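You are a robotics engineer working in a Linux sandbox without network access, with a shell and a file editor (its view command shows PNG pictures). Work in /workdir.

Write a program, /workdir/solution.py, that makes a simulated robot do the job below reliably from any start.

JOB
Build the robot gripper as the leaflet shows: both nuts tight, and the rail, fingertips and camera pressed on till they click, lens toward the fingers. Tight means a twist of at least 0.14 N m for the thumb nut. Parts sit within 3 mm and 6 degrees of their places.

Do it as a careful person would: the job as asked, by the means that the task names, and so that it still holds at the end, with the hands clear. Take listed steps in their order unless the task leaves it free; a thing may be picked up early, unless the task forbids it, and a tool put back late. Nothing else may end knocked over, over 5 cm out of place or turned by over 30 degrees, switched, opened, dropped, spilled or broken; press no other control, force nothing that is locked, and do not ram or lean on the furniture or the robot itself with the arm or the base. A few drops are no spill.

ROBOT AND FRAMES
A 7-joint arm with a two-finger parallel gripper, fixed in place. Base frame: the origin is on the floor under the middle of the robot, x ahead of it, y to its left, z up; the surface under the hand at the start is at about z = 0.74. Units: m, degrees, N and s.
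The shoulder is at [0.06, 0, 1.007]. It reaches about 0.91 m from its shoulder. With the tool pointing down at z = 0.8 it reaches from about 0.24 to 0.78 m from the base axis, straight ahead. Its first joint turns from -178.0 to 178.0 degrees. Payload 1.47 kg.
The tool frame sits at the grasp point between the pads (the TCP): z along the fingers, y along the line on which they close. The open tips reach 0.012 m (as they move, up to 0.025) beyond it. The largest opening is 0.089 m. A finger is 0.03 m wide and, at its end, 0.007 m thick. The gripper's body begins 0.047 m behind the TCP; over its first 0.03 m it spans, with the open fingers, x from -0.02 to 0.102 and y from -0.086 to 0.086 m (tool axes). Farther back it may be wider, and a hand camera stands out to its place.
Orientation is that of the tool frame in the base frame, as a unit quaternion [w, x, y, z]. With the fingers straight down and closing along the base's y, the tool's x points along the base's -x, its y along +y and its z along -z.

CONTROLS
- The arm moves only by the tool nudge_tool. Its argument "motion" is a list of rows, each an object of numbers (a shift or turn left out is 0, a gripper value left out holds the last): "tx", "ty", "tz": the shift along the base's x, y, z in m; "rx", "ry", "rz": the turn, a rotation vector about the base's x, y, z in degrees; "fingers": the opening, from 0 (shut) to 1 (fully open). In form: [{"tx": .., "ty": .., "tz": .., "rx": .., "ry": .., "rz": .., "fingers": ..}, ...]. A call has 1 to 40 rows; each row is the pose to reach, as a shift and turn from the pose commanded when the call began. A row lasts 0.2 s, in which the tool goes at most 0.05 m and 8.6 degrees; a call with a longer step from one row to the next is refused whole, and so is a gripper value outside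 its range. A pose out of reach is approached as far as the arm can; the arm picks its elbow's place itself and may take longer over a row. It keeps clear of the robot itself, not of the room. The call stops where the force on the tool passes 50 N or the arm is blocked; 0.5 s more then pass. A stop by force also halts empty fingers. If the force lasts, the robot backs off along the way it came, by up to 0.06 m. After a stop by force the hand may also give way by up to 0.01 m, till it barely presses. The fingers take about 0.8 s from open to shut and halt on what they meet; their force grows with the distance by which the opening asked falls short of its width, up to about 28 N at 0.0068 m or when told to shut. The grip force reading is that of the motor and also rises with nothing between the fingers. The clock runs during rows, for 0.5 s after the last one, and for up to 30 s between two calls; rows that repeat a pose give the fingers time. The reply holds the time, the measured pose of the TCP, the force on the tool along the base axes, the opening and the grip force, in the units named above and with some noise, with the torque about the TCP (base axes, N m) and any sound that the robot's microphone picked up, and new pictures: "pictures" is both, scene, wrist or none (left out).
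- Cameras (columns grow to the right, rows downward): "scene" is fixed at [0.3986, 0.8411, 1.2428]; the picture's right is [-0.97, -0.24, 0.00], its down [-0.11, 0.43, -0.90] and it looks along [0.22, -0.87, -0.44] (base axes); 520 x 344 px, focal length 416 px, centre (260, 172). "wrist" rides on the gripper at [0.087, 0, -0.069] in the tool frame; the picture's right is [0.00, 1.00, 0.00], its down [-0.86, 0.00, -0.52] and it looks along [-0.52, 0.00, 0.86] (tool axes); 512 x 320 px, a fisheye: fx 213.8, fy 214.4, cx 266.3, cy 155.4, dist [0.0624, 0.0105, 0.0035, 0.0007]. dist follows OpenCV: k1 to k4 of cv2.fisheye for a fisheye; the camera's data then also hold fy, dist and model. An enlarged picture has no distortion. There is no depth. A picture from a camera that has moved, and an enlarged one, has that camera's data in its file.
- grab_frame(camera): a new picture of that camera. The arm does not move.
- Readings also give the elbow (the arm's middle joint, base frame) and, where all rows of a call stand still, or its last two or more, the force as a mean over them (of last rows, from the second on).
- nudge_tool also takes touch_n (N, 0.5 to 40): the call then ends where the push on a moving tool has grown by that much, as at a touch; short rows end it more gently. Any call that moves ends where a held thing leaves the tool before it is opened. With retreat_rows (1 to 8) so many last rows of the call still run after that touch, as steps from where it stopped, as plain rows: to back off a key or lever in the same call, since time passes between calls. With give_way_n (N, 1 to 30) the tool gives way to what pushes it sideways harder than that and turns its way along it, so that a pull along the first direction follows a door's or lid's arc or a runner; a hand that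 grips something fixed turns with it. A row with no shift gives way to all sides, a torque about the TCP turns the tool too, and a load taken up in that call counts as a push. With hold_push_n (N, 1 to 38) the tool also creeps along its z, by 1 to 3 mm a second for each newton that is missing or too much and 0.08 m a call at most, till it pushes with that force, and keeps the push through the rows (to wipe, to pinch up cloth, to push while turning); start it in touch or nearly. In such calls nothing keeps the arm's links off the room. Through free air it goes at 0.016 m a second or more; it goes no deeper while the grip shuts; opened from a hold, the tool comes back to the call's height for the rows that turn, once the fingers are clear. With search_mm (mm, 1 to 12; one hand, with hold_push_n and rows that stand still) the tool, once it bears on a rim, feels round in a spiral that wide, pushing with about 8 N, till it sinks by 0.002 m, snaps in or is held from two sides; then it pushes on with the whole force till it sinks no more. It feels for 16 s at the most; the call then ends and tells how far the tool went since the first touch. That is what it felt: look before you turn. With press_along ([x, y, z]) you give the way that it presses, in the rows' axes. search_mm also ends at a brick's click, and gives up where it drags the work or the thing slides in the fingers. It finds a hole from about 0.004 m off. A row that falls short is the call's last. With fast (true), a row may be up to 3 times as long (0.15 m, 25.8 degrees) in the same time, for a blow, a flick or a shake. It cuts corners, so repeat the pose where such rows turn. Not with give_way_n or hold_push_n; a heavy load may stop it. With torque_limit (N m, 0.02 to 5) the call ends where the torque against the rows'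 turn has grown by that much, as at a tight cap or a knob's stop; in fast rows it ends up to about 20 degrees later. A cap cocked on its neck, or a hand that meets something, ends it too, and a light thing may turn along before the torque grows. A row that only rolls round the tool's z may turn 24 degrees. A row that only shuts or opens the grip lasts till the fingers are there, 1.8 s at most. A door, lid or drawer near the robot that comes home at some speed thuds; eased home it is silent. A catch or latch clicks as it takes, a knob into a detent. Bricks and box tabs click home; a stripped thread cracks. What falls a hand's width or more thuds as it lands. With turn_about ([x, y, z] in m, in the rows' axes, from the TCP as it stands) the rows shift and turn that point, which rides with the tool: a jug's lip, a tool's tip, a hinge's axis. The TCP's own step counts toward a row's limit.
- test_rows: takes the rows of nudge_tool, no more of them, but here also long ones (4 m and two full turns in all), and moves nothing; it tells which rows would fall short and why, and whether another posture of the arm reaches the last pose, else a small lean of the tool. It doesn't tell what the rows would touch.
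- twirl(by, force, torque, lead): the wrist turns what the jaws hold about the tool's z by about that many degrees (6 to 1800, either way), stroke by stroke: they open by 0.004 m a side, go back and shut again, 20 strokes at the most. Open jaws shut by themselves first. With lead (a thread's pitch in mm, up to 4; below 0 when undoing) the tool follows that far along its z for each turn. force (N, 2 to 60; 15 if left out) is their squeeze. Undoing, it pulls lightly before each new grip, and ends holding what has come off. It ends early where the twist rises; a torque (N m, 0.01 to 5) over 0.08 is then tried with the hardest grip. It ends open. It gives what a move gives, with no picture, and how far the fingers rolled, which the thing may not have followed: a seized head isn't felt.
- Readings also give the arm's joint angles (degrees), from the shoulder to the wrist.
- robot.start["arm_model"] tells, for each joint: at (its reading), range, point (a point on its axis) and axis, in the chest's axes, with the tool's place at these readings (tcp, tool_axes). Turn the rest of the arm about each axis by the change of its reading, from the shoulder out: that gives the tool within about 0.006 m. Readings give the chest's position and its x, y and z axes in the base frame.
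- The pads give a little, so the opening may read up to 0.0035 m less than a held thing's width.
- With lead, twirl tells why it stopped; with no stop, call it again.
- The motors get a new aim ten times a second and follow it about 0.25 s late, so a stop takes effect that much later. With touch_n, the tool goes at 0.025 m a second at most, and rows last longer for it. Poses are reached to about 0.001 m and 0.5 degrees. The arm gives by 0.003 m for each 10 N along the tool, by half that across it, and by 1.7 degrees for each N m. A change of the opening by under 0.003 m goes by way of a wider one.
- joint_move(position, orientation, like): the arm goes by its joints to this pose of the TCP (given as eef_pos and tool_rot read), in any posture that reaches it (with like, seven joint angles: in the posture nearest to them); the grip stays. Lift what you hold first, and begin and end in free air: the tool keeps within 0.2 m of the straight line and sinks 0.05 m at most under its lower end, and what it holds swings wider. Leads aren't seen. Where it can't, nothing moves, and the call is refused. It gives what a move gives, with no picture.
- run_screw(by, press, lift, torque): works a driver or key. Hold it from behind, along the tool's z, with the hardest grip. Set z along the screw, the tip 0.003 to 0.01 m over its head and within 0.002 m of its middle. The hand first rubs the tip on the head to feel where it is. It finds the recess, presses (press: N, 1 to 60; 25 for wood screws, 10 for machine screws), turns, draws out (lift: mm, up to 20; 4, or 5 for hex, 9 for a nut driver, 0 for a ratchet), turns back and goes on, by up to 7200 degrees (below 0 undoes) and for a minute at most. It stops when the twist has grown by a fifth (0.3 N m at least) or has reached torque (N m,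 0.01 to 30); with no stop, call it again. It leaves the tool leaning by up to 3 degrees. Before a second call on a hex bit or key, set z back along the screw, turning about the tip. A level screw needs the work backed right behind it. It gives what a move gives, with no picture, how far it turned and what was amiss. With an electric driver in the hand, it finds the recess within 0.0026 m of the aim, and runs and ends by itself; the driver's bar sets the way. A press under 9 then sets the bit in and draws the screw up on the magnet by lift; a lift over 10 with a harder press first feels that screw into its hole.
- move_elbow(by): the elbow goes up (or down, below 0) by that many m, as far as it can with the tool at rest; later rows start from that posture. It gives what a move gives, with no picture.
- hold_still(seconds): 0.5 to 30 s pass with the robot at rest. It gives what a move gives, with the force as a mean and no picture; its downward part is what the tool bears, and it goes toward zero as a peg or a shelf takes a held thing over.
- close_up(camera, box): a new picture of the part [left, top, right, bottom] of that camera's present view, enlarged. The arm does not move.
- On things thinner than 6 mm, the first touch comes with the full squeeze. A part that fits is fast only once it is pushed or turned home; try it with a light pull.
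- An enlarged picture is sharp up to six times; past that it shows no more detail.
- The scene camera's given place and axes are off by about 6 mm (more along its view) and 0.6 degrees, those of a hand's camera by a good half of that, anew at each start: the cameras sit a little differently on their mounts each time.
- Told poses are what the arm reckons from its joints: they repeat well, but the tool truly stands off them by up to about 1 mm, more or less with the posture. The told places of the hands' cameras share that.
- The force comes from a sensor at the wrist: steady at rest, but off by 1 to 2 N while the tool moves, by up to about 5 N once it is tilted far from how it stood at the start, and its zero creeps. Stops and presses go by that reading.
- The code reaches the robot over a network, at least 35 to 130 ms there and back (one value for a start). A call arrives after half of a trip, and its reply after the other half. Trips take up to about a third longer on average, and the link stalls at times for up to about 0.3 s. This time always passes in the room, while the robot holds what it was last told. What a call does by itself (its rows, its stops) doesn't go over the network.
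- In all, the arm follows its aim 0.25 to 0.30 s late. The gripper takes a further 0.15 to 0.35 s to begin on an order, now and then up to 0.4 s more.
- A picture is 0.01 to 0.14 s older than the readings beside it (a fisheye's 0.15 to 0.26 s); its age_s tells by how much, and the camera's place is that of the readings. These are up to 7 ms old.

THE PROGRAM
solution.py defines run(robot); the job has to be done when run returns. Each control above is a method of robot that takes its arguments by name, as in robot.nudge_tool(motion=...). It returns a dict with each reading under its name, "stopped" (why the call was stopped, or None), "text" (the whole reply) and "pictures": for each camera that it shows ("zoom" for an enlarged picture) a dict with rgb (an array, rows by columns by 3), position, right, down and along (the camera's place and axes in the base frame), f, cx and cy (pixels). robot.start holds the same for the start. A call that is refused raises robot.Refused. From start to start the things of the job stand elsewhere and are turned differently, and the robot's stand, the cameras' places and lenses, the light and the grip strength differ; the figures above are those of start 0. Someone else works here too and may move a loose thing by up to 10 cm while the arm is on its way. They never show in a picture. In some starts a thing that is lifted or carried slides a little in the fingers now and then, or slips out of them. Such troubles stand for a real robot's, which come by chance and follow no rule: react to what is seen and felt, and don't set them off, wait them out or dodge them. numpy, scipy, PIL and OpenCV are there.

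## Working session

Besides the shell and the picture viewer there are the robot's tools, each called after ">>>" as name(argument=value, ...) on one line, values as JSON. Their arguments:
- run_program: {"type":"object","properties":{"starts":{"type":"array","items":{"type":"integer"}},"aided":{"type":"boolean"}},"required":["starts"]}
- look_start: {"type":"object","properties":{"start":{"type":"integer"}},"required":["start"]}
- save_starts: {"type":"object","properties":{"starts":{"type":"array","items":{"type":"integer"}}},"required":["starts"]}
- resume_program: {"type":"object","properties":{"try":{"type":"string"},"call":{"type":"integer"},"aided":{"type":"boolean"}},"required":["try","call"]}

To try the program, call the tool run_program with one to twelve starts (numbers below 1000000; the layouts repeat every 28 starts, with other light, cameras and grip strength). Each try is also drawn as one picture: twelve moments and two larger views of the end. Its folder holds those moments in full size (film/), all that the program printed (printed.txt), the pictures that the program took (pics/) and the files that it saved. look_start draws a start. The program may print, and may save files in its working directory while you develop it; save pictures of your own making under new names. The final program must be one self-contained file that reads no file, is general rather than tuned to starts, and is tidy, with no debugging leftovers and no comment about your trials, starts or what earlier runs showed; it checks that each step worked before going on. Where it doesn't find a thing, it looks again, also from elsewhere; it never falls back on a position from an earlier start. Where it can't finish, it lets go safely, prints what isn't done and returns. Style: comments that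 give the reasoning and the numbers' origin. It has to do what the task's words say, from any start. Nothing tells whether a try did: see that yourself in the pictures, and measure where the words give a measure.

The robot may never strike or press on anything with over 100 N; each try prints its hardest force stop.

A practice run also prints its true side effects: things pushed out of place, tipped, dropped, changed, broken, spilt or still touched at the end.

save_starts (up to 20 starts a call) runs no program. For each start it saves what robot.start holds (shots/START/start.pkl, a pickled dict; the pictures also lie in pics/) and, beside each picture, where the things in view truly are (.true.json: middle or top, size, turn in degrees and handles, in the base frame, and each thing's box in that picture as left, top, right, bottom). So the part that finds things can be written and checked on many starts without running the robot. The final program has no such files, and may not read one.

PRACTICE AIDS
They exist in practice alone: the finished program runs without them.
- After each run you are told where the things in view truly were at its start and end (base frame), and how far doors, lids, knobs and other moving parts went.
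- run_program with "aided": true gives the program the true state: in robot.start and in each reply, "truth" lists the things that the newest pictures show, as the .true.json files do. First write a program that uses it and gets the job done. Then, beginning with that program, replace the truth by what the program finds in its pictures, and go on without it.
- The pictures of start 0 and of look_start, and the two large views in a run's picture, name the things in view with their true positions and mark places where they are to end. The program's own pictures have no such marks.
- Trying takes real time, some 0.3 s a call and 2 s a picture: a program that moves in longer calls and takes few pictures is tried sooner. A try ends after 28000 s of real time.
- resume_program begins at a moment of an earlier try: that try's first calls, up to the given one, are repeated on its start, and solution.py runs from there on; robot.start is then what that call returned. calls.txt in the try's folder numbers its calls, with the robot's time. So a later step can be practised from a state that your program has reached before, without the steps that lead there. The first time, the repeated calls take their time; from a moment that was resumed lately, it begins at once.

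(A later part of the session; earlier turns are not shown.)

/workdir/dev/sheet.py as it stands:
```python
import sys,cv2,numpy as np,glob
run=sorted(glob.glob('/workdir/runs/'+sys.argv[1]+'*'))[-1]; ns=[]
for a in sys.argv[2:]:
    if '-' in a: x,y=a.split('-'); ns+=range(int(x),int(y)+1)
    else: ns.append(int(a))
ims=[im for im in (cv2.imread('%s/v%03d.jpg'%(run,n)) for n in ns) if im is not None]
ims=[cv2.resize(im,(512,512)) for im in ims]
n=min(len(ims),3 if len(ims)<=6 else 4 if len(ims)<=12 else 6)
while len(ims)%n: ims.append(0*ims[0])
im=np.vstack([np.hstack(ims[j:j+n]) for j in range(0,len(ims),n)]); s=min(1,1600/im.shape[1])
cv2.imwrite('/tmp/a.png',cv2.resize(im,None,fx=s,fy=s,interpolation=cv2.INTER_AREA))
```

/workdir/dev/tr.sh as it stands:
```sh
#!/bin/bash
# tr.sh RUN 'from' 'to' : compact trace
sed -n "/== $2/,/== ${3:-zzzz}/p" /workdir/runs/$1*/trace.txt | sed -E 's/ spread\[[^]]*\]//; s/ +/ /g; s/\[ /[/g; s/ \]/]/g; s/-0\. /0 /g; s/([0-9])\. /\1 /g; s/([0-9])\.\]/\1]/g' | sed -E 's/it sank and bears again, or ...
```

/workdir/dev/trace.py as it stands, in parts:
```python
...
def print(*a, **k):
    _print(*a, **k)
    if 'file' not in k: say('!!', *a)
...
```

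View /workdir/dev/leafA.png

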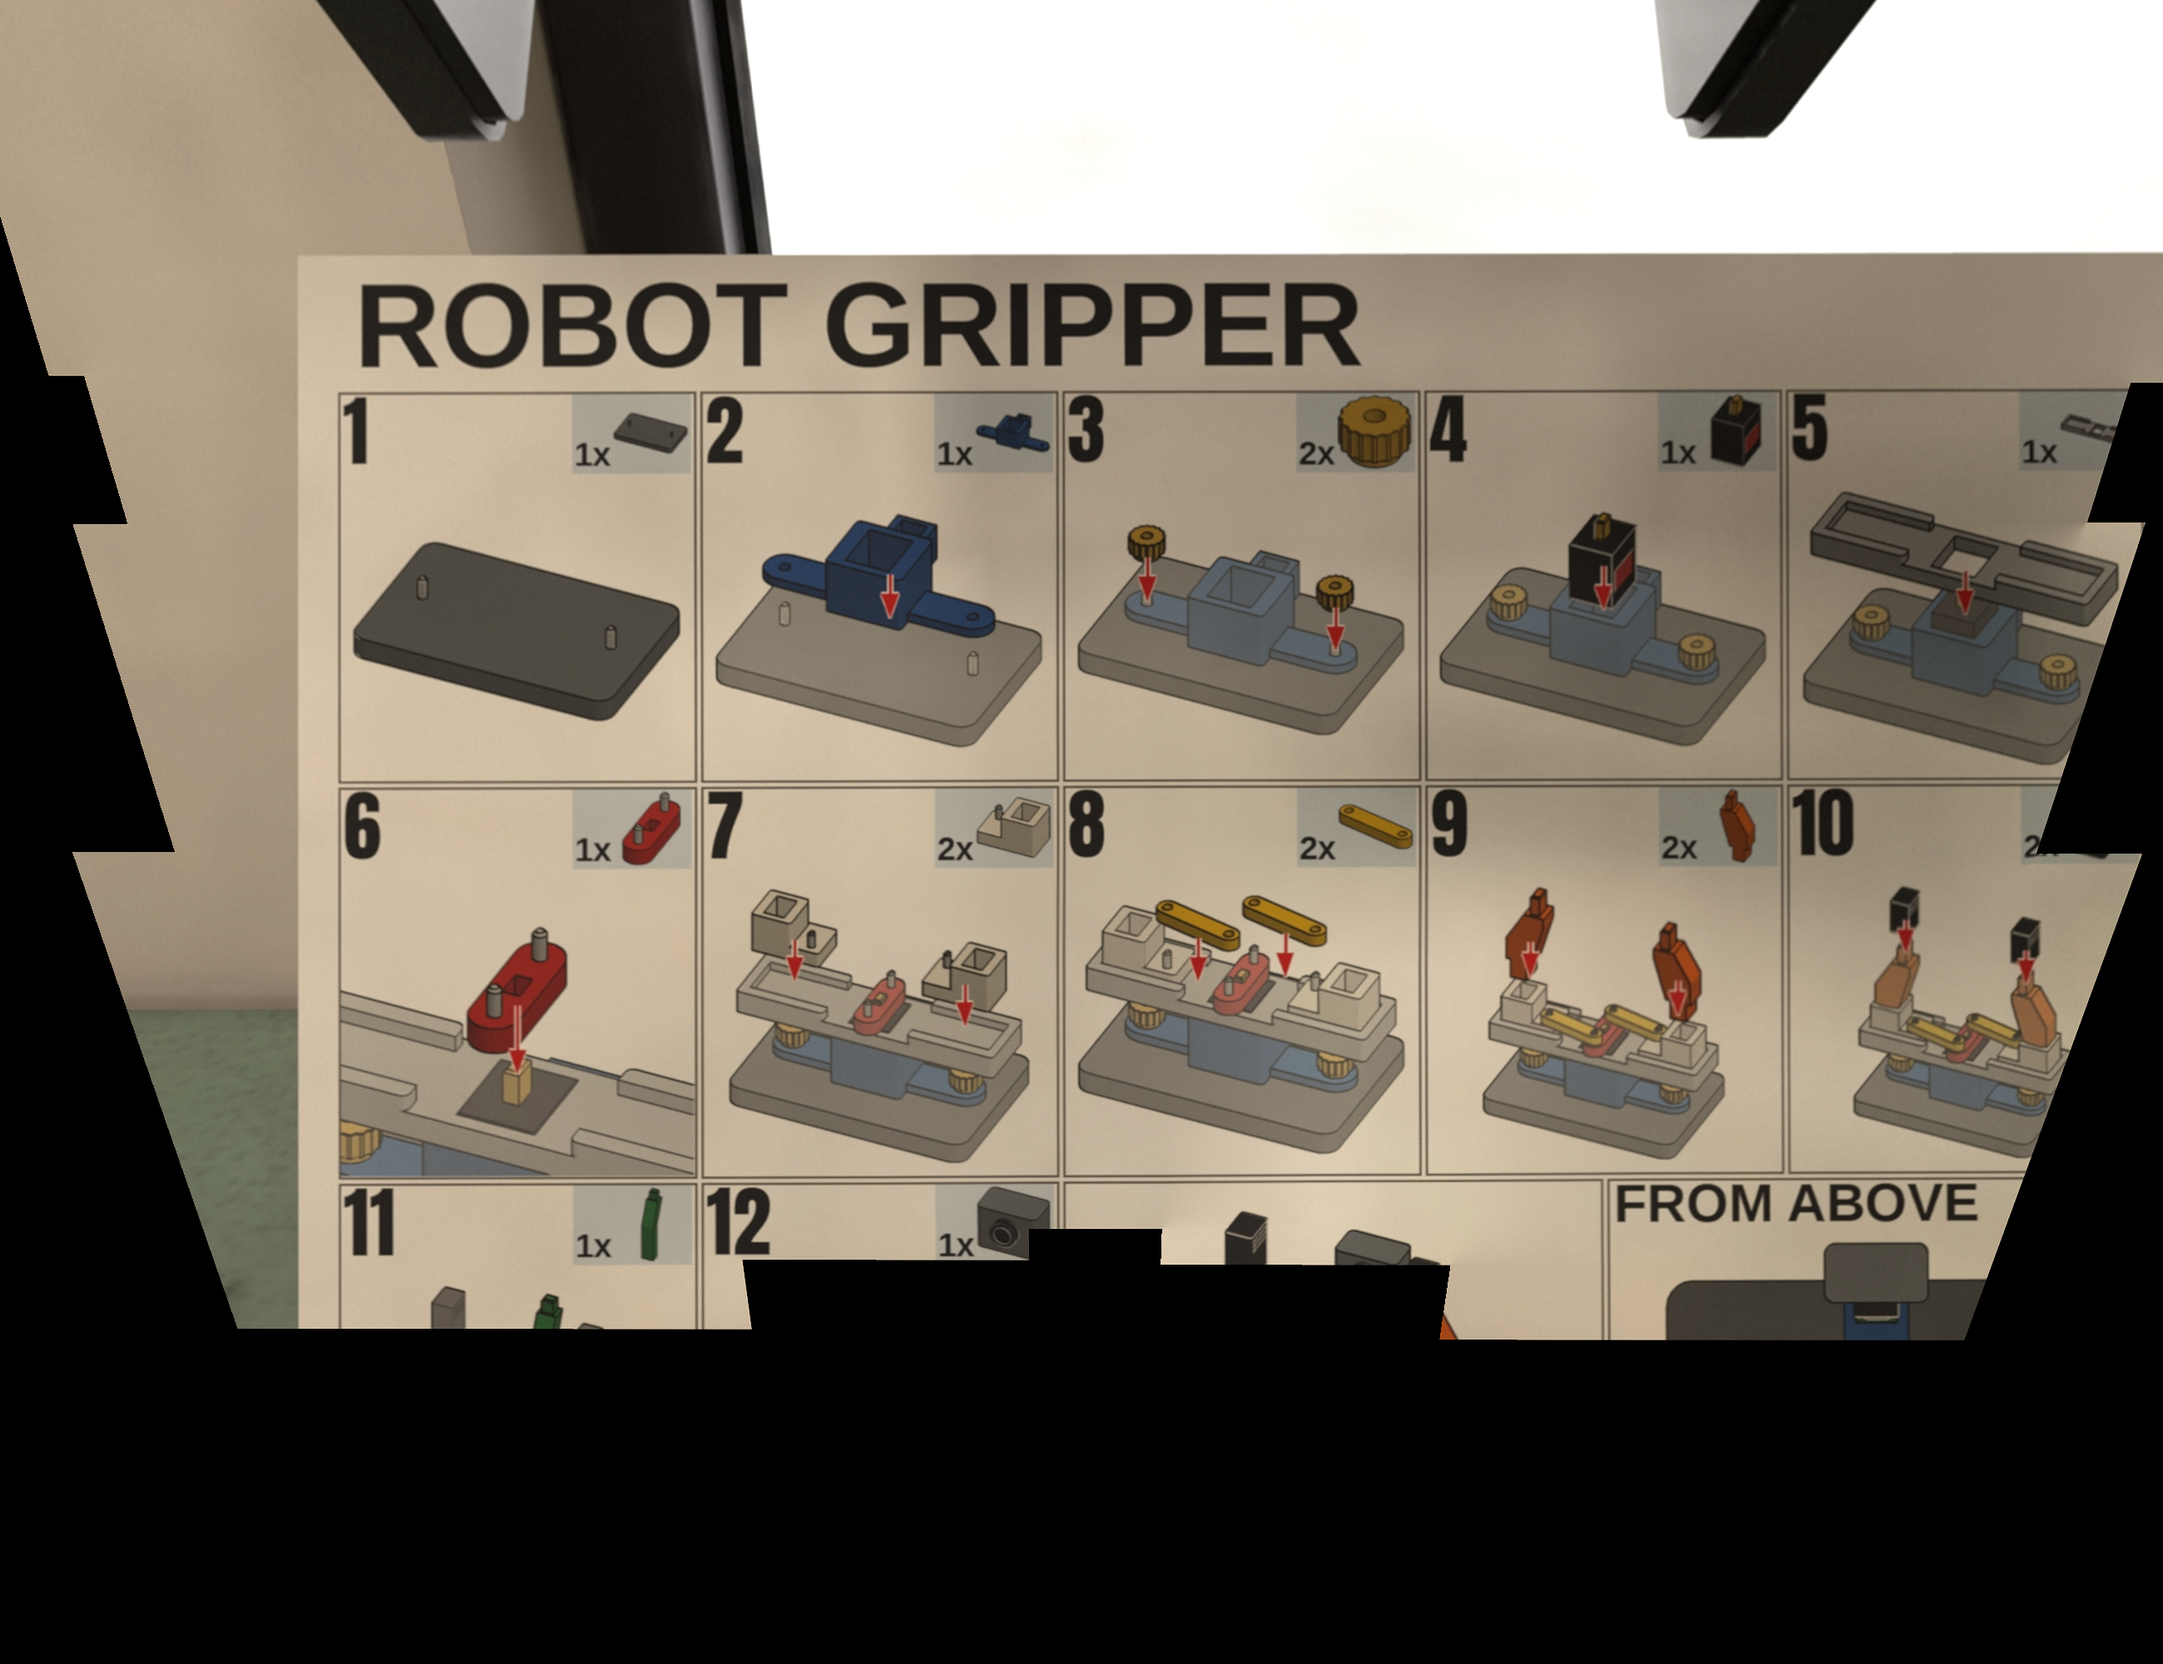

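```bash
cd /workdir && W=200 dev/tr.sh 015_start8 'first link' | cut -c1-190; python -c "
import cv2
im=cv2.imread('dev/leafB.png'); print(im.shape); cv2.imwrite('/tmp/b.png',cv2.resize(im,None,fx=.5,fy=.5,interpolation=cv2.INTER_AREA))"
```

```text
== first link (call 102)
 take link cost1.1 w13 lean0 tcp[6 0 -19.14]
 #103 t239 13r d[-30 -371.4 -48] f0.25 -> went[-29.8 -371.5 -47.7] z821.2 F[-0.1 0.4 0.4] gap22.0
 fit v30 link: share 0.98 n124 d[-0.17 -0.43 0.53] r[0.01 0.01 -0.04]
 #105 t242 12r d[-0.3 -0.3 -54.8] touch_n=5 -> went[-0.5 -0.6 -54.9] z766.3 F[-0.2 0.3 0.7] gap22.0
 #106 t244 1r d[0 0 0] f0.00 -> went[0 0.1 0] z766.3 F[-0.2 0.5 0.8] gap12.8
 put_in link first link cost1.1 w13 lean0 tcp[6 0 -19.14]
 #107 t248 17r d[49.8 271.1 88] -> went[50.4 271.6 88.2] z854.5 F[0 0.5 0.2] gap12.8
 fit v31 link: share 0.99 n75 d[-0.33 0.09 0.19] r[-0.08 -0.41 0.09]
 fit v31 build: share 0.77 n292 d[0.02 0.67 2.29] r[-0.06 -0.1 -0.5]
 #109 t249 1r d[-0.7 0.4 -2.7] -> went[-1.3 -0.1 -2.9] z851.6 F[-0.3 0.7 0.1] gap12.8
 #110 t251 9r d[0.6 0.5 -16.3] touch_n=5 -> went[1 0.2 -12.5] z839.1 F[-0.7 0.7 0.8] gap12.8 STOP row 9: touch
 #111 t254 10r d[0 0 0] push=10 -> went[0.5 0.2 -0.4] z838.7 F[-5.2 0.1 10.7] gap12.8
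 #112 t256 1r d[0 0 0] f0.25 -> went[-0.2 0.1 0.2] z838.9 F[-0.2 0.6 0.2] gap22.0
 #113 t257 3r d[-0.1 -0.2 35] -> went[-0.8 -0.3 29] z867.9 F[0 0.4 0.3] gap22.0
 fit v32 build: share 0.75 n481 d[0.17 0.49 0.81] r[0.03 0.19 -0.32]
 fit v32 link: share 0.98 n113 d[-0.02 0.72 -0.02] r[1.15 -0.78 0.13]
== second link (call 114)
 take link cost1.1 w13 lean0 tcp[6 0 -19.14]
 #115 t262 20r d[-159.6 -110.8 -46.4] f0.25 -> went[-159.9 -110.2 -46] z821.9 F[0 0.6 0.3] gap22.0
 fit v33 link: share 1.00 n126 d[0.67 -0.5 0.84] r[-0.01 -0.01 -0.14]
 #117 t265 11r d[0.9 -1.1 -54.5] touch_n=5 -> went[1.3 -1.6 -54.7] z767.2 F[-0.1 0.4 0.5] gap22.0
 #118 t266 1r d[0 0 0] f0.00 -> went[0 -0.1 -0.1] z767.1 F[-0.3 0.5 0.4] gap12.8
 put_in link second link cost1.1 w13 lean0 tcp[6 0 -19.14]
 #119 t272 24r d[135.8 170 90.5] -> went[135.8 170 90.5] z857.6 F[-0.1 0.5 0.2] gap12.8
 fit v34 link: share 1.00 n58 d[-0.32 0.08 0.57] r[-0.1 -0.09 0.1]
 fit v34 build: share 0.66 n228 d[-0.57 -1.84 -1.48] r[-0.01 -0.06 1.61]
 #121 t273 2r d[-0.8 -1.5 -5.9] -> went[-0.7 -1.8 -5.9] z851.7 F[-0.1 0.6 0.4] gap12.8
 #122 t274 9r d[-0.1 0.3 -16.5] touch_n=5 -> went[0.4 0.3 -1.2] z850.5 F[-0.3 0.5 0.6] gap12.8 STOP row 3: touch
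 #123 t283 3r d[0 0 0] push=12 search_mm=3 -> went[-1.6 3 -11.1] z839.4 F[-0.2 -0.2 0.9] gap12.8 STOP row 3: SANK {'since': [-0.0019, 0.0026, -0.0109]}
 j [13.9, 18.5, 1.4, 115.6, -1.0, 45.5, -62.5] [-0.07, -0.03, 0.02]
 #124 t285 10r d[0 0 0] push=10 -> went[1.1 0.1 0] z839.4 F[-4.1 -1.3 9.2] gap12.8
 #125 t288 1r d[0 0 0] f0.25 -> went[-0.2 0.1 0.1] z839.5 F[0.1 0.2 0.4] gap22.0
 #126 t289 3r d[-0.3 0.1 35] -> went[-0.4 0 29.5] z869.0 F[-0.5 0.4 0.4] gap22.0
 fit v35 build: share 0.89 n517 d[-0.16 2.12 0.54] r[-0.2 -0.18 -1.06]
 fit v35 link: share 0.95 n105 d[1.91 0.6 0.67] r[0.61 -1.07 -0.36]
== first finger (call 127)
 take finger cost11.4 w8 lean55 tcp[-13 19.23 91.5]
 #128 t296 11r d[-209.8 -145.3 -68.4] f0.19 -> went[-210.8 -145.5 -68.2] z800.8 F[-0.2 0.3 0.2] gap16.7
 fit v36 finger: share 0.86 n183 d[-0.26 -0.77 0.05] r[-0.03 0 -0.05]
 #130 t299 12r d[28.1 35.2 -31.7] touch_n=5 -> went[28.8 35.5 -31.8] z769.0 F[0.2 0.2 0.4] gap16.7
 #131 t300 1r d[0 0 0] f0.00 -> went[-0.1 0.3 -0.1] z768.9 F[-0.1 0.5 0.2] gap7.9
 put_in finger first finger cost11.4 w8 lean55 tcp[-13 19.23 91.5]
 #132 t305 19r d[213.9 21.6 159.3] -> went[213.7 21.1 159] z927.9 F[-0.3 0.2 -0.3] gap7.9
 fit v37 finger: share 0.91 n116 d[1.06 -0.16 -0.98] r[-0.2 -1.68 -0.63]
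 fit v37 build: share 0.89 n282 d[0.26 -0.36 0.75] r[0.14 -0.04 -0.51]
 #134 t306 2r d[-2.3 -0.4 -3.6] -> went[-2.1 -0.9 -3.4] z924.5 F[0.3 0.2 0] gap7.9
 #135 t309 13r d[-0.2 0.5 -24.2] touch_n=5 -> went[-0.4 1 -19.7] z904.8 F[0.1 0.4 0.7] gap7.9 STOP row 13: touch
 #136 t312 10r d[0 0 0] push=10 -> went[0.3 0.3 -0.5] z904.3 F[-0.6 0.4 9.4] gap7.9
 #137 t314 1r d[0 0 0] f0.19 -> went[0 0 0.4] z904.7 F[0 0.2 0] gap16.7
 #138 t315 3r d[19.2 -0.3 29.3] -> went[19 -0.1 22.9] z927.6 F[-0.1 0.1 0.1] gap16.7
 fit v38 build: share 0.84 n434 d[-0.42 0.22 -0.32] r[-0.04 -0.04 -0.21]
 fit v38 finger: share 0.84 n149 d[-0.09 0.29 0.44] r[-0.53 -0.04 1.24]
== second finger (call 139)
 take finger cost20.1 w8 lean0 tcp[-13 17.97 86.5]
 #140 t319 12r d[98.8 49.8 -104.9] f0.19 -> went[98.5 49.3 -103.8] z823.8 F[0 0.4 0.2] gap16.7
 fit v39 finger: share 0.88 n129 d[0.46 -0.39 0.08] r[0.01 0.01 0.11]
 #142 t322 12r d[0.7 0.1 -56] touch_n=5 -> went[0.6 -0.2 -56.3] z767.5 F[-0.1 0.4 0.4] gap16.7
 #143 t324 1r d[0 0 0] f0.00 -> went[0 -0.1 0] z767.5 F[0 0.2 0] gap7.9
 set_down finger cost20.1 w8 lean0 tcp[-13 17.97 86.5]
 #144 t328 20r d[-247.8 118.1 12] -> went[-247.3 119.4 12.1] z779.6 F[-0.3 0.4 -0.3] gap7.9
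 fit v40 finger: share 1.00 n45 d[-1.2 -0.22 0.83] r[0.09 -0.02 1.02]
 #146 t330 3r d[0.4 -0.1 -7.2] touch_n=5 -> went[0.6 -1.2 -7.7] z771.9 F[0 0.6 -0.3] gap7.9
 #147 t332 7r d[-0.2 1.1 -6.5] touch_n=2.5 -> went[-0.6 0.6 -4.4] z767.5 F[0.2 0.2 0.1] gap7.9 STOP row 7: touch
 #148 t333 1r d[0 0 0] f0.19 -> went[0 0 0] z767.5 F[-0.1 0.2 0.3] gap16.7
 #149 t334 3r d[0.1 -0.1 35] -> went[0.3 0.3 35.6] z803.1 F[-0.2 0.3 0.1] gap16.7
 take finger cost16.6 w8 lean40 tcp[-13 25.92 88.41]
 #150 t337 8r d[32.1 16.4 14.8] f0.19 -> went[31.9 16.5 14.2] z817.3 F[-0.1 0 0.2] gap16.7
 fit v41 finger: share 0.87 n170 d[-1.58 -0.22 -1.12] r[0.03 -0.06 0.48]
 #152 t340 12r d[-32.7 -16.8 -42.5] touch_n=5 -> went[-32.8 -16.4 -41.9] z775.4 F[-0.3 0.4 0] gap16.7
 #153 t342 1r d[0 0 0] f0.00 -> went[0.1 0.2 -0.7] z774.7 F[-0.3 0.4 0.3] gap7.9
 set_down finger cost16.6 w8 lean40 tcp[-13 25.92 88.41]
 #154 t346 20r d[-68.6 -9.5 66] -> went[-68.7 -10 65.5] z840.2 F[-0.6 0.5 -0.2] gap7.9
 fit v42 finger: share 0.92 n51 d[0.21 0.1 -0.9] r[0.02 0.01 -0.06]
 #156 t348 3r d[0.6 0.3 -8.2] touch_n=5 -> went[0.5 0 -7.7] z832.5 F[-0.2 0 -0.2] gap7.9
 #157 t350 8r d[0.1 0.3 -7.5] touch_n=2.5 -> went[0.9 0.4 -4.6] z827.9 F[0.2 0.3 0.5] gap7.9 STOP row 8: touch
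 #158 t351 1r d[0 0 0] f0.19 -> went[0 0 0] z827.9 F[0 0.2 0.1] gap16.7
 #159 t352 3r d[-23 13.9 22.4] -> went[-23.7 14.7 22.5] z850.4 F[0 0.2 0.1] gap16.7
 take finger cost-1.6 w20 lean0 tcp[-5 0 69.19]
 #160 t358 16r d[49.2 -21.2 13.8] f0.32 -> went[49.5 -21.7 13] z863.4 F[-0.4 0 0.2] gap28.8
 fit v43 finger: share 0.92 n183 d[-0.74 -1.16 -0.49] r[-0.01 0.04 -0.36]
 #162 t360 11r d[-0.7 -0.5 -54.6] touch_n=5 -> went[-0.5 -0.7 -54.2] z809.2 F[0 0.4 0] gap28.8
 #163 t362 1r d[0 0 0] f0.00 -> went[-0.1 -0.1 0] z809.2 F[0 -0.1 0.1] gap20.0
 put_in finger second finger cost-1.6 w20 lean0 tcp[-5 0 69.19]
 #164 t364 9r d[155.6 -27.4 98.8] -> went[155.6 -27.2 99.1] z908.3 F[0.1 0.2 -0.1] gap20.0
 fit v44 finger: share 0.94 n133 d[-0.33 -0.03 0.15] r[0.39 0.3 -0.05]
 fit v44 build: share 0.87 n270 d[-1.71 -0.24 -1.46] r[-0.18 -0.06 0.56]
 #166 t365 2r d[-1.9 0.3 -6.6] -> went[-2.2 0.6 -6.9] z901.4 F[0 0.4 -0.1] gap20.0
 #167 t369 12r d[0.3 -0.3 -23.7] touch_n=5 -> went[0.7 -0.4 -19.8] z881.6 F[-0.3 0.1 0.7] gap20.0 STOP row 12: touch
 #168 t371 10r d[0 0 0] push=10 -> went[0.5 -0.1 -0.3] z881.3 F[-2.5 -0.1 9.3] gap20.0
 #169 t373 1r d[0 0 0] f0.32 -> went[-0.2 -0.1 0.2] z881.5 F[-0.3 0.2 0.4] gap28.8
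 #170 t374 3r d[-0.3 0.1 35] -> went[-1.6 0.3 28.1] z909.6 F[-0.2 0.3 0.1] gap28.8
 fit v45 build: share 0.81 n678 d[0.46 0.29 0.45] r[-0.05 0.32 -0.06]
 fit v45 finger: share 0.94 n157 d[-0.15 -0.67 0.74] r[0.17 0.72 0.12]
== first fingertip (call 171)
 take fingertip cost0.2 w18 lean0 tcp[0 0 40.7]
 #172 t384 17r d[153.2 0.6 -74.4] f0.30 -> went[153.9 0.6 -74.3] z835.3 F[-0.4 0.4 0.2] gap26.8
 fit v46 fingertip: share 1.00 n108 d[-0.07 -0.85 0.67] r[-0.01 0.03 0.56]
 #174 t387 11r d[-0.8 -0.8 -54.4] touch_n=5 -> went[-0.9 -0.9 -54.6] z780.7 F[-0.3 0.4 0.3] gap26.8
 #175 t388 1r d[0 0 0] f0.00 -> went[-0.1 0 0.1] z780.8 F[-0.2 0 0.2] gap17.6
 put_in fingertip first fingertip cost0.2 w18 lean0 tcp[0 0 40.7]
 #176 t391 10r d[-150.6 -123.6 162.4] -> went[-150.9 -124 162.5] z943.3 F[0 0.4 0.1] gap17.6
 fit v47 fingertip: share 1.00 n49 d[-0.58 0.05 0.73] r[-0.23 0.8 0.46]
 fit v47 build: share 0.77 n306 d[0.13 -0.18 1.27] r[0.14 -0.19 -0.52]
 #178 t392 1r d[1.3 0.1 -3.1] -> went[1.9 0.9 -3.3] z940.0 F[0.1 0 0] gap17.6
 #179 t395 12r d[-0.6 -0.8 -23.8] touch_n=5 -> went[-0.6 -0.7 -15.8] z924.2 F[-0.3 0.3 -0.3] gap17.6 STOP row 11: touch
 #180 t399 3r d[0 0 0] push=12 search_mm=3 -> went[1 -1.4 -4.8] z919.4 F[-0.5 0.4 1] gap17.6 STOP row 3: SANK {'since': [-0.0003, -0.0017, -0.004], 'heard': 'snap'}
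 j [27.3, 13.5, -24.1, 109.3, 7.0, 59.1, -0.3] [-0.08, 0.05, 0.01]
 #181 t401 10r d[0 0 0] push=25 -> went[3.9 -4.7 -7.2] z912.2 F[-5.2 -5.7 24] gap17.6 {'heard': 'pop'}
 #182 t404 1r d[0 0 0] f0.30 -> went[0.2 1.7 4.4] z916.6 F[-0.3 0.2 0.1] gap26.8
 #183 t405 3r d[0.1 -0.8 35] -> went[-3.4 2.4 15.8] z932.4 F[-0.2 0.3 0.2] gap26.8
 fit v48 build: share 0.77 n463 d[1.32 0.74 -0.03] r[-0.5 -0.09 2.05]
 fit v48 fingertip: share 1.00 n108 d[-1.55 1.37 0.06] r[0.59 -1.38 -0.67]
== second fingertip (call 184)
 take fingertip cost1.1 w18 lean5 tcp[0 2.42 43.41]
 #185 t411 17r d[-41.1 -80 -93.7] f0.30 -> went[-41.2 -80.7 -94.4] z838.0 F[0 0.2 0.1] gap26.8
 fit v49 fingertip: share 1.00 n108 d[0.05 -0.69 -0.55] r[0.01 0.01 0.04]
 #187 t414 12r d[1.7 4.5 -54.6] touch_n=5 -> went[1.4 5 -54.5] z783.5 F[0.2 0.8 0.4] gap26.8
 #188 t416 1r d[0 0 0] f0.00 -> went[0.4 -0.1 0.7] z784.2 F[-0.3 0.2 2.4] gap17.6
 put_in fingertip second fingertip cost1.1 w18 lean5 tcp[0 2.42 43.41]
 #189 t421 21r d[36.5 194.9 163] -> went[36.3 195.2 162.7] z946.9 F[-0.1 0.5 0.3] gap17.6
 fit v50 fingertip: share 1.00 n52 d[0.15 0.12 0.38] r[-0.21 0.82 0.46]
 fit v50 build: share 0.70 n268 d[0.19 -0.08 -1.43] r[0.21 -0.02 -0.68]
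 #191 t422 2r d[0.7 -0.6 -5.8] -> went[0.7 -1 -6] z940.9 F[-0.4 0.2 0.2] gap17.6
 #192 t423 12r d[0 0.4 -23.8] touch_n=5 -> went[0.6 -0.4 -0.8] z940.1 F[-0.3 0.2 1.3] gap17.6 STOP row 4: touch {'heard': 'snap'}
 #193 t440 3r d[0 0 0] push=12 search_mm=3 -> went[1.3 -0.2 -0.8] z939.3 F[-0.4 0.6 7.6] gap17.6 {'since': [0.0011, -0.0008, -0.0004]}
 j [30.8, 20.3, -16.5, 95.2, 7.6, 71.0, 11.4] [-0.07, 0.0, 0.02]
 #194 t443 10r d[0 0 0] push=25 -> went[2.4 5.2 -4.9] z934.4 F[-2.2 5.5 23.6] gap17.6 {'heard': 'pop'}
 #195 t447 1r d[0 0 0] f0.30 -> went[0.4 1.2 5.1] z939.5 F[-0.2 0.4 0.1] gap26.8 {'heard': 'snap'}
 #196 t448 3r d[3.2 -0.4 34.9] -> went[-0.3 -7.6 12.4] z951.9 F[0 0.2 0] gap26.8
 fit v51 build: share 0.74 n456 d[0.93 -0.21 0.96] r[0.04 -0.08 -0.02]
 fit v51 fingertip: share 0.52 n57 d[-2.18 0.93 0.48] r[0.44 5.39 0.15]
== post (call 197)
 take post cost0.6 w16 lean5 tcp[0 9.36 86.5]
 #198 t455 11r d[150 -336.8 -67.1] f0.28 -> went[150 -337.3 -67.2] z884.7 F[-0.1 0.1 0.3] gap24.8
 fit v52 post: share 0.71 n113 d[-0.53 0.2 0.29] r[0.01 0 -0.69]
 #200 t458 11r d[4.2 0.8 -54.4] touch_n=5 -> went[3.9 0.5 -54.2] z830.5 F[0 0.2 0.4] gap24.8
 #201 t459 1r d[0 0 0] f0.00 -> went[0.3 0.7 0.2] z830.7 F[-0.1 0.2 0.1] gap16.0
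 put_in post post cost0.6 w16 lean5 tcp[0 9.36 86.5]
 #202 t462 13r d[-105.3 280.8 44.7] -> went[-105.6 280.5 44.3] z875.0 F[-0.3 0.2 0.1] gap16.0
 fit v53 post: share 0.95 n126 d[0.7 0.15 -0.76] r[-0.29 -0.24 0.09]
 fit v53 build: share 0.89 n433 d[-0.63 -0.8 0.18] r[0.1 -0.06 -0.79]
 #204 t464 2r d[-1.2 -0.8 -5.2] -> went[-1.3 -0.8 -4.9] z870.1 F[-0.5 0.1 0.3] gap16.0
 #205 t467 13r d[0.1 0 -24.3] touch_n=5 -> went[0.8 -0.1 -21.3] z848.8 F[-0.3 0.4 0.8] gap16.0 STOP row 13: touch
 #206 t470 10r d[0 0 0] push=10 -> went[0.7 -0.1 -0.2] z848.6 F[-3.2 0.3 10.6] gap16.0
 #207 t472 1r d[0 0 0] f0.28 -> went[-0.2 0.1 0.1] z848.7 F[-0.3 0.6 0.1] gap24.8
 #208 t473 3r d[-3.4 -0.1 34.8] -> went[-4.3 0.1 28] z876.7 F[-0.2 0.3 0.2] gap24.8
 fit v54 build: share 0.88 n680 d[0.49 0.09 -0.31] r[0.22 0.21 -0.22]
 fit v54 post: share 0.56 n103 d[-0.09 5.72 -2.97] r[3.84 0.32 -0.19]
== camera (call 209)
 take camera cost0.2 w42 lean0 tcp[0 0 33.92]
 #210 t480 13r d[-65.3 -217.4 -49.3] f0.57 -> went[-65.5 -217.9 -49.3] z827.4 F[-0.2 0.4 0.2] gap50.8
 fit v55 camera: share 0.97 n139 d[-0.12 -0.61 0.85] r[-0.03 -0.02 -0.06]
 #212 t483 11r d[0.1 -0.1 -54.1] touch_n=5 -> went[0.4 0 -54.3] z773.1 F[-0.2 0.4 0.4] gap50.8
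 #213 t485 1r d[0 0 0] f0.00 -> went[-0.1 0 0.2] z773.3 F[-0.1 0.5 0] gap41.9
 put_in camera camera cost0.2 w42 lean0 tcp[0 0 33.92]
 #214 t489 14r d[74.6 217.6 124.5] -> went[75.1 218 125] z898.3 F[0.1 0.4 0] gap41.9
 fit v56 camera: share 0.93 n105 d[-1.09 0.16 1.15] r[-0.11 0.42 -0.23]
 fit v56 build: share 0.82 n329 d[-0.02 -0.29 -0.17] r[0.17 0.1 0.12]
 #216 t490 1r d[0.7 -0.7 -4.6] -> went[1 -0.4 -5.3] z893.0 F[0.1 0.2 -0.3] gap41.9
 #217 t492 9r d[-0.3 -0.3 -17.3] touch_n=5 -> went[-0.4 -0.9 -15.6] z877.4 F[0 0.3 2.6] gap41.9 {'heard': 'snap'}
 #218 t495 10r d[0 0 0] push=25 -> went[5.7 0.6 -3.1] z874.3 F[1.4 0.2 23.8] gap41.9
 #219 t497 1r d[0 0 0] f0.57 -> went[-0.3 -0.1 1.1] z875.4 F[-0.1 0.4 0.2] gap50.4
 #220 t499 3r d[-0.7 -0.3 35] -> went[-6.6 -0.6 14.6] z890.0 F[-0.2 0.1 0] gap50.4
 fit v57 build: share 0.74 n388 d[0.23 0.32 0.69] r[-0.05 0.09 0.03]
 fit v57 camera: share 0.81 n114 d[-0.48 2.4 0.32] r[-2.17 0.02 -0.64]
(2400, 3000, 3)
```

View /tmp/b.png

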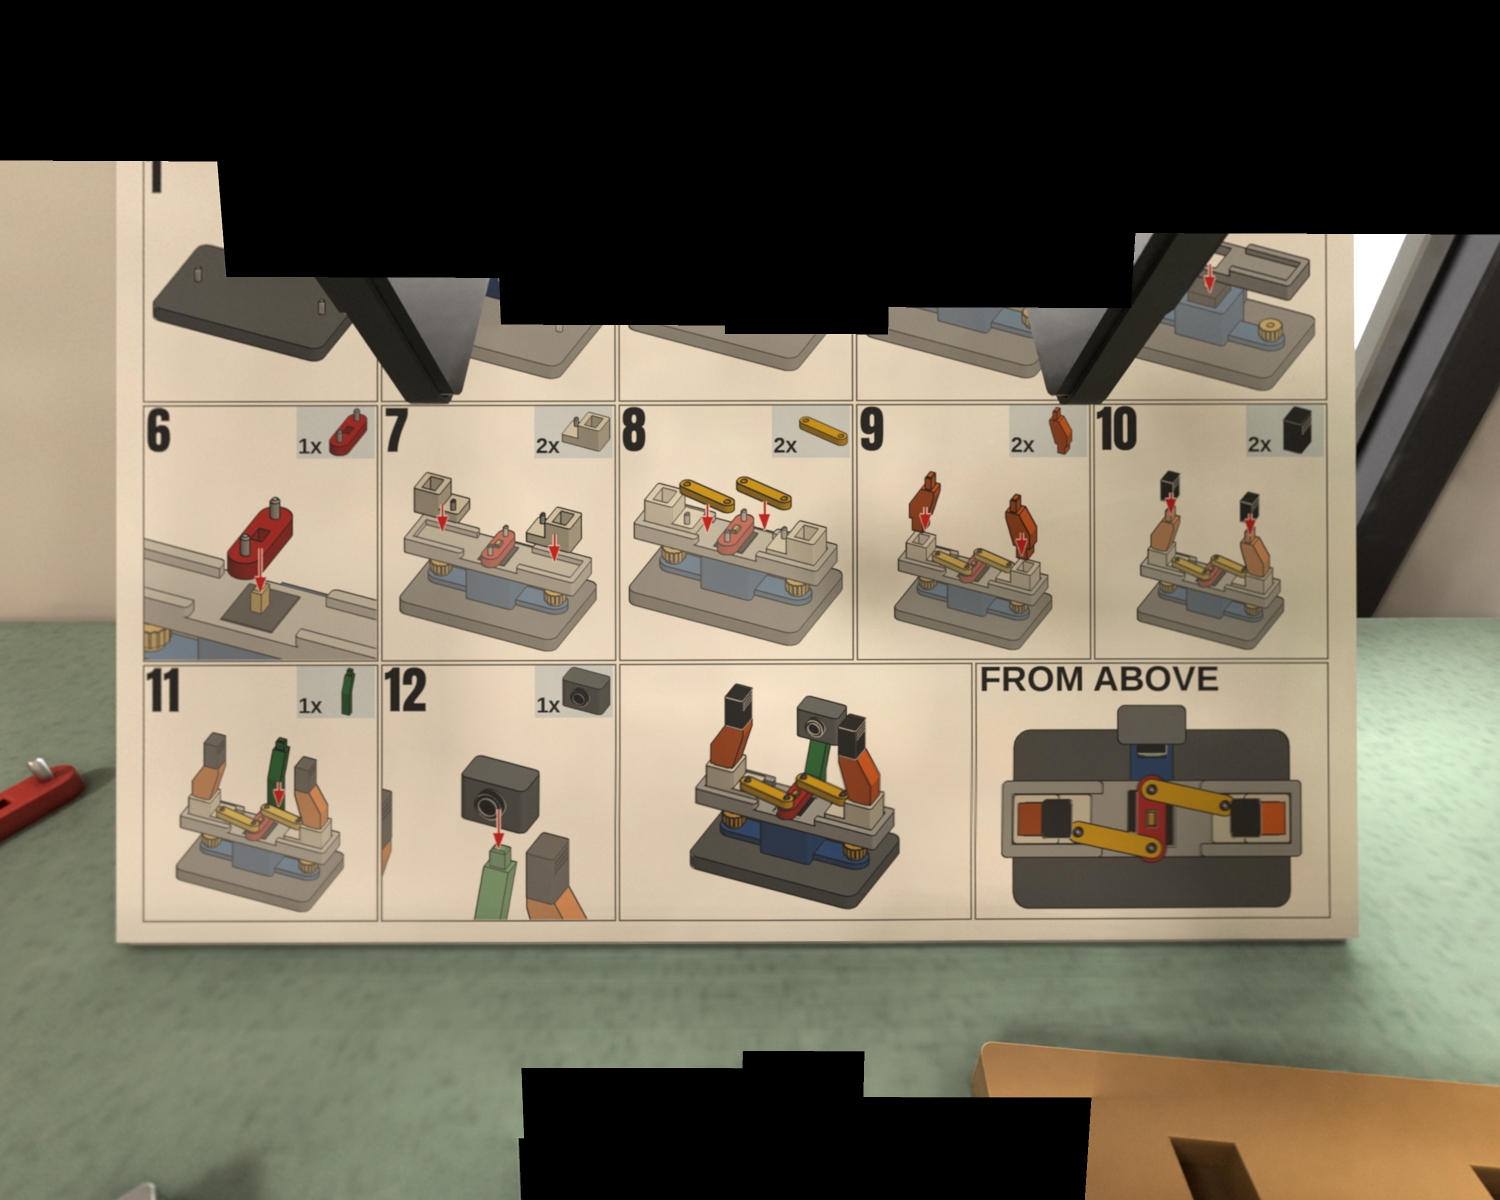

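```bash
cd /workdir && for r in 015_start8 015_start0 014_start2 013_start2; do echo $r; ls -l --time-style=full-iso runs/$r/v001.pkl runs/$r/trace.txt runs/$r/film.png 2>/dev/null| awk '{print $7,$9}'; done; for r in runs/012_*; do ls -l --time-style=full-iso $r/film.png $r/solution.py | awk '{printf "%s ", $7}'; echo $r; done; grep -n -B6 -A6 'left the tool' runs/013_start2/trace.txt | cut -c1-200; grep -A1 twirl runs/014_start2/trace.txt | cut -c1-330; tail -5 runs/015_start0/trace.txt | cut -c1-200
```

```text
015_start8
00:00:00.000000000 runs/015_start8/film.png
15:32:30.734279287 runs/015_start8/trace.txt
15:13:16.276757582 runs/015_start8/v001.pkl
015_start0
00:00:00.000000000 runs/015_start0/film.png
15:31:24.262277231 runs/015_start0/trace.txt
15:13:16.774157486 runs/015_start0/v001.pkl
014_start2
00:00:00.000000000 runs/014_start2/film.png
15:09:57.546237448 runs/014_start2/trace.txt
15:02:43.123465366 runs/014_start2/v001.pkl
013_start2
00:00:00.000000000 runs/013_start2/film.png
14:27:35.850158861 runs/013_start2/trace.txt
14:25:54.326696171 runs/013_start2/v001.pkl
00:00:00.000000000 13:55:08.702282772 runs/012_start1
00:00:00.000000000 13:54:41.700426554 runs/012_start10
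00:00:00.000000000 13:54:11.219739239 runs/012_start11
00:00:00.000000000 13:54:41.090436203 runs/012_start12
00:00:00.000000000 13:54:13.315508400 runs/012_start13
00:00:00.000000000 13:54:12.617329783 runs/012_start2
00:00:00.000000000 13:54:38.831440908 runs/012_start3
00:00:00.000000000 13:54:13.669759095 runs/012_start5
00:00:00.000000000 13:55:07.409056001 runs/012_start6
00:00:00.000000000 13:55:06.582098592 runs/012_start7
00:00:00.000000000 13:55:05.281631236 runs/012_start8
00:00:00.000000000 13:54:39.349499426 runs/012_start9
26- take nut cost0.1 w22 lean0 tcp[-0.    0.   27.67]
27-  #29 t68 7r d[-116.8  121.6   -8.8] f0.35  -> went[-117.2  122.2   -9.1] z822.5 F[0.  0.1 0.2] gap30.4 {"joints allow a turn about the tool's z of": [220.0, -210.0]}
28-  fit v13 nut: share 0.80 n64 d[ 1.33 -0.53 -0.33] r[ 0.   -0.01 -4.83] spread[0.13 0.09 0.27 0.05 0.05 2.09]
29-  #31 t71 14r d[  1.7  -1.1 -55. ] touch_n=5 -> went[  2.1  -2.  -55.2] z767.3 F[-0.2  0.3 -0.3] gap30.4 {"joints allow a turn about the tool's z of": [210.0, -220.0]}
30-  #32 t72 1r d[0. 0. 0.] f0.00  -> went[-0.3  0.9 -0.3] z767.0 F[-0.3  0.3 -0.2] gap21.6 {"joints allow a turn about the tool's z of": [210.0, -220.0]}
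31- put_in nut first nut cost0.1 w22 lean0 tcp[-0.    0.   27.67]
32:  #33 t75 10r d[ 113.6 -183.1   39.6]  -> went[ 103.9 -164.8   65.3] z832.3 F[-0.8 -2.3 -0.5] gap0.0 STOP stopped in row 9: the held thing left the tool; the commanded pose is now the measured one 
33-Traceback (most recent call last):
34-  File "solution.py", line 1777, in run
35-    try: _run(Traced(robot))
36-         ~~~~^^^^^^^^^^^^^^^
37-  File "solution.py", line 1677, in run
38-    if step.name not in b.built: b.do(step)
--
46-    return f(self, *a, **k)
47-  File "solution.py", line 1625, in put_in
48-    scene.travel(raised(self.tool_for(thing, self.seat(step)), step.depth + 8))
49-    ~~~~~~~~~~~~^^^^^^^^^^^^^^^^^^^^^^^^^^^^^^^^^^^^^^^^^^^^^^^^^^^^^^^^^^^^^^^
50-  File "solution.py", line 1316, in travel
51-    raise Trouble(f'the arm was stopped on its way: {arm.reply["stopped"]}')
52:<run_path>.Trouble: the arm was stopped on its way: stopped in row 9: the held thing left the tool; the commanded pose is now the measured one
53-
  #44 t171 twirl by=1800 force=20 torque=0.2 lead=1.5 -> went[-1.1 -0.9 -6.2] z790.4 F[-0.1  0.4 -0.3] gap33.2 {'fingers rolled': 1160.0, 'strokes': 7}
     j [35.4, 33.5, -34.0, 108.5, 24.8, 46.1, 175.1] [-0.06, -0.02, 0.0]
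  #45 t232 twirl by=1800 force=20 torque=0.2 lead=1.5 -> went[-0.7 -0.1 -2.8] z787.6 F[-0.1  0.6  0.1] gap32.3 {'fingers rolled': 900.0, 'strokes': 6}
     j [35.5, 34.0, -34.3, 108.5, 26.2, 46.3, 174.5] [-0.09, -0.01, 0.0]
  #46 t266 twirl by=1800 force=20 torque=0.2 lead=1.5 -> went[ 0.3  0.  -0.8] z786.8 F[ 0.   0.4 -0.4] gap32.3 STOP the twist at the wrist rose to the torque asked for {'fingers rolled': 284.0, 'strokes': 4}
     j [14.4, 29.0, -10.7, 110.0, 7.5, 42.0, 59.3] [-0.07, 0.0, 0.0]
  #217 t521 10r d[0. 0. 0.] hold_push_n=25 -> went[  0.1   0.2 -59.3] z817.0 F[ 0.4 -0.1  1. ] gap42.1
  #218 t523 1r d[0. 0. 0.] f0.57  -> went[ 0.  -0.2 -1.1] z815.9 F[-0.1  0.1 -0.2] gap50.3
  #219 t524 3r d[-0.2 -0.4 35. ]  -> went[-0.2 -0.3 36. ] z851.9 F[ 0.  -0.1 -0.3] gap50.3
  fit v61 build: share 0.20 n60 d[ 0.45 -1.66 -0.45] r[-0.04  0.02 -0.92] spread[0.07 0.21 0.16 0.07 0.07 0.12]
  fit v61 camera: share 0.32 n43 d[ 0.95 -3.33 -1.93] r[ 2.   -0.66  4.2 ] spread[0.1  0.21 0.11 0.34 0.27 0.68]
```

```bash
cd /workdir && python dev/sheet.py 015_start8 52-57
```

```text
(no output)
```

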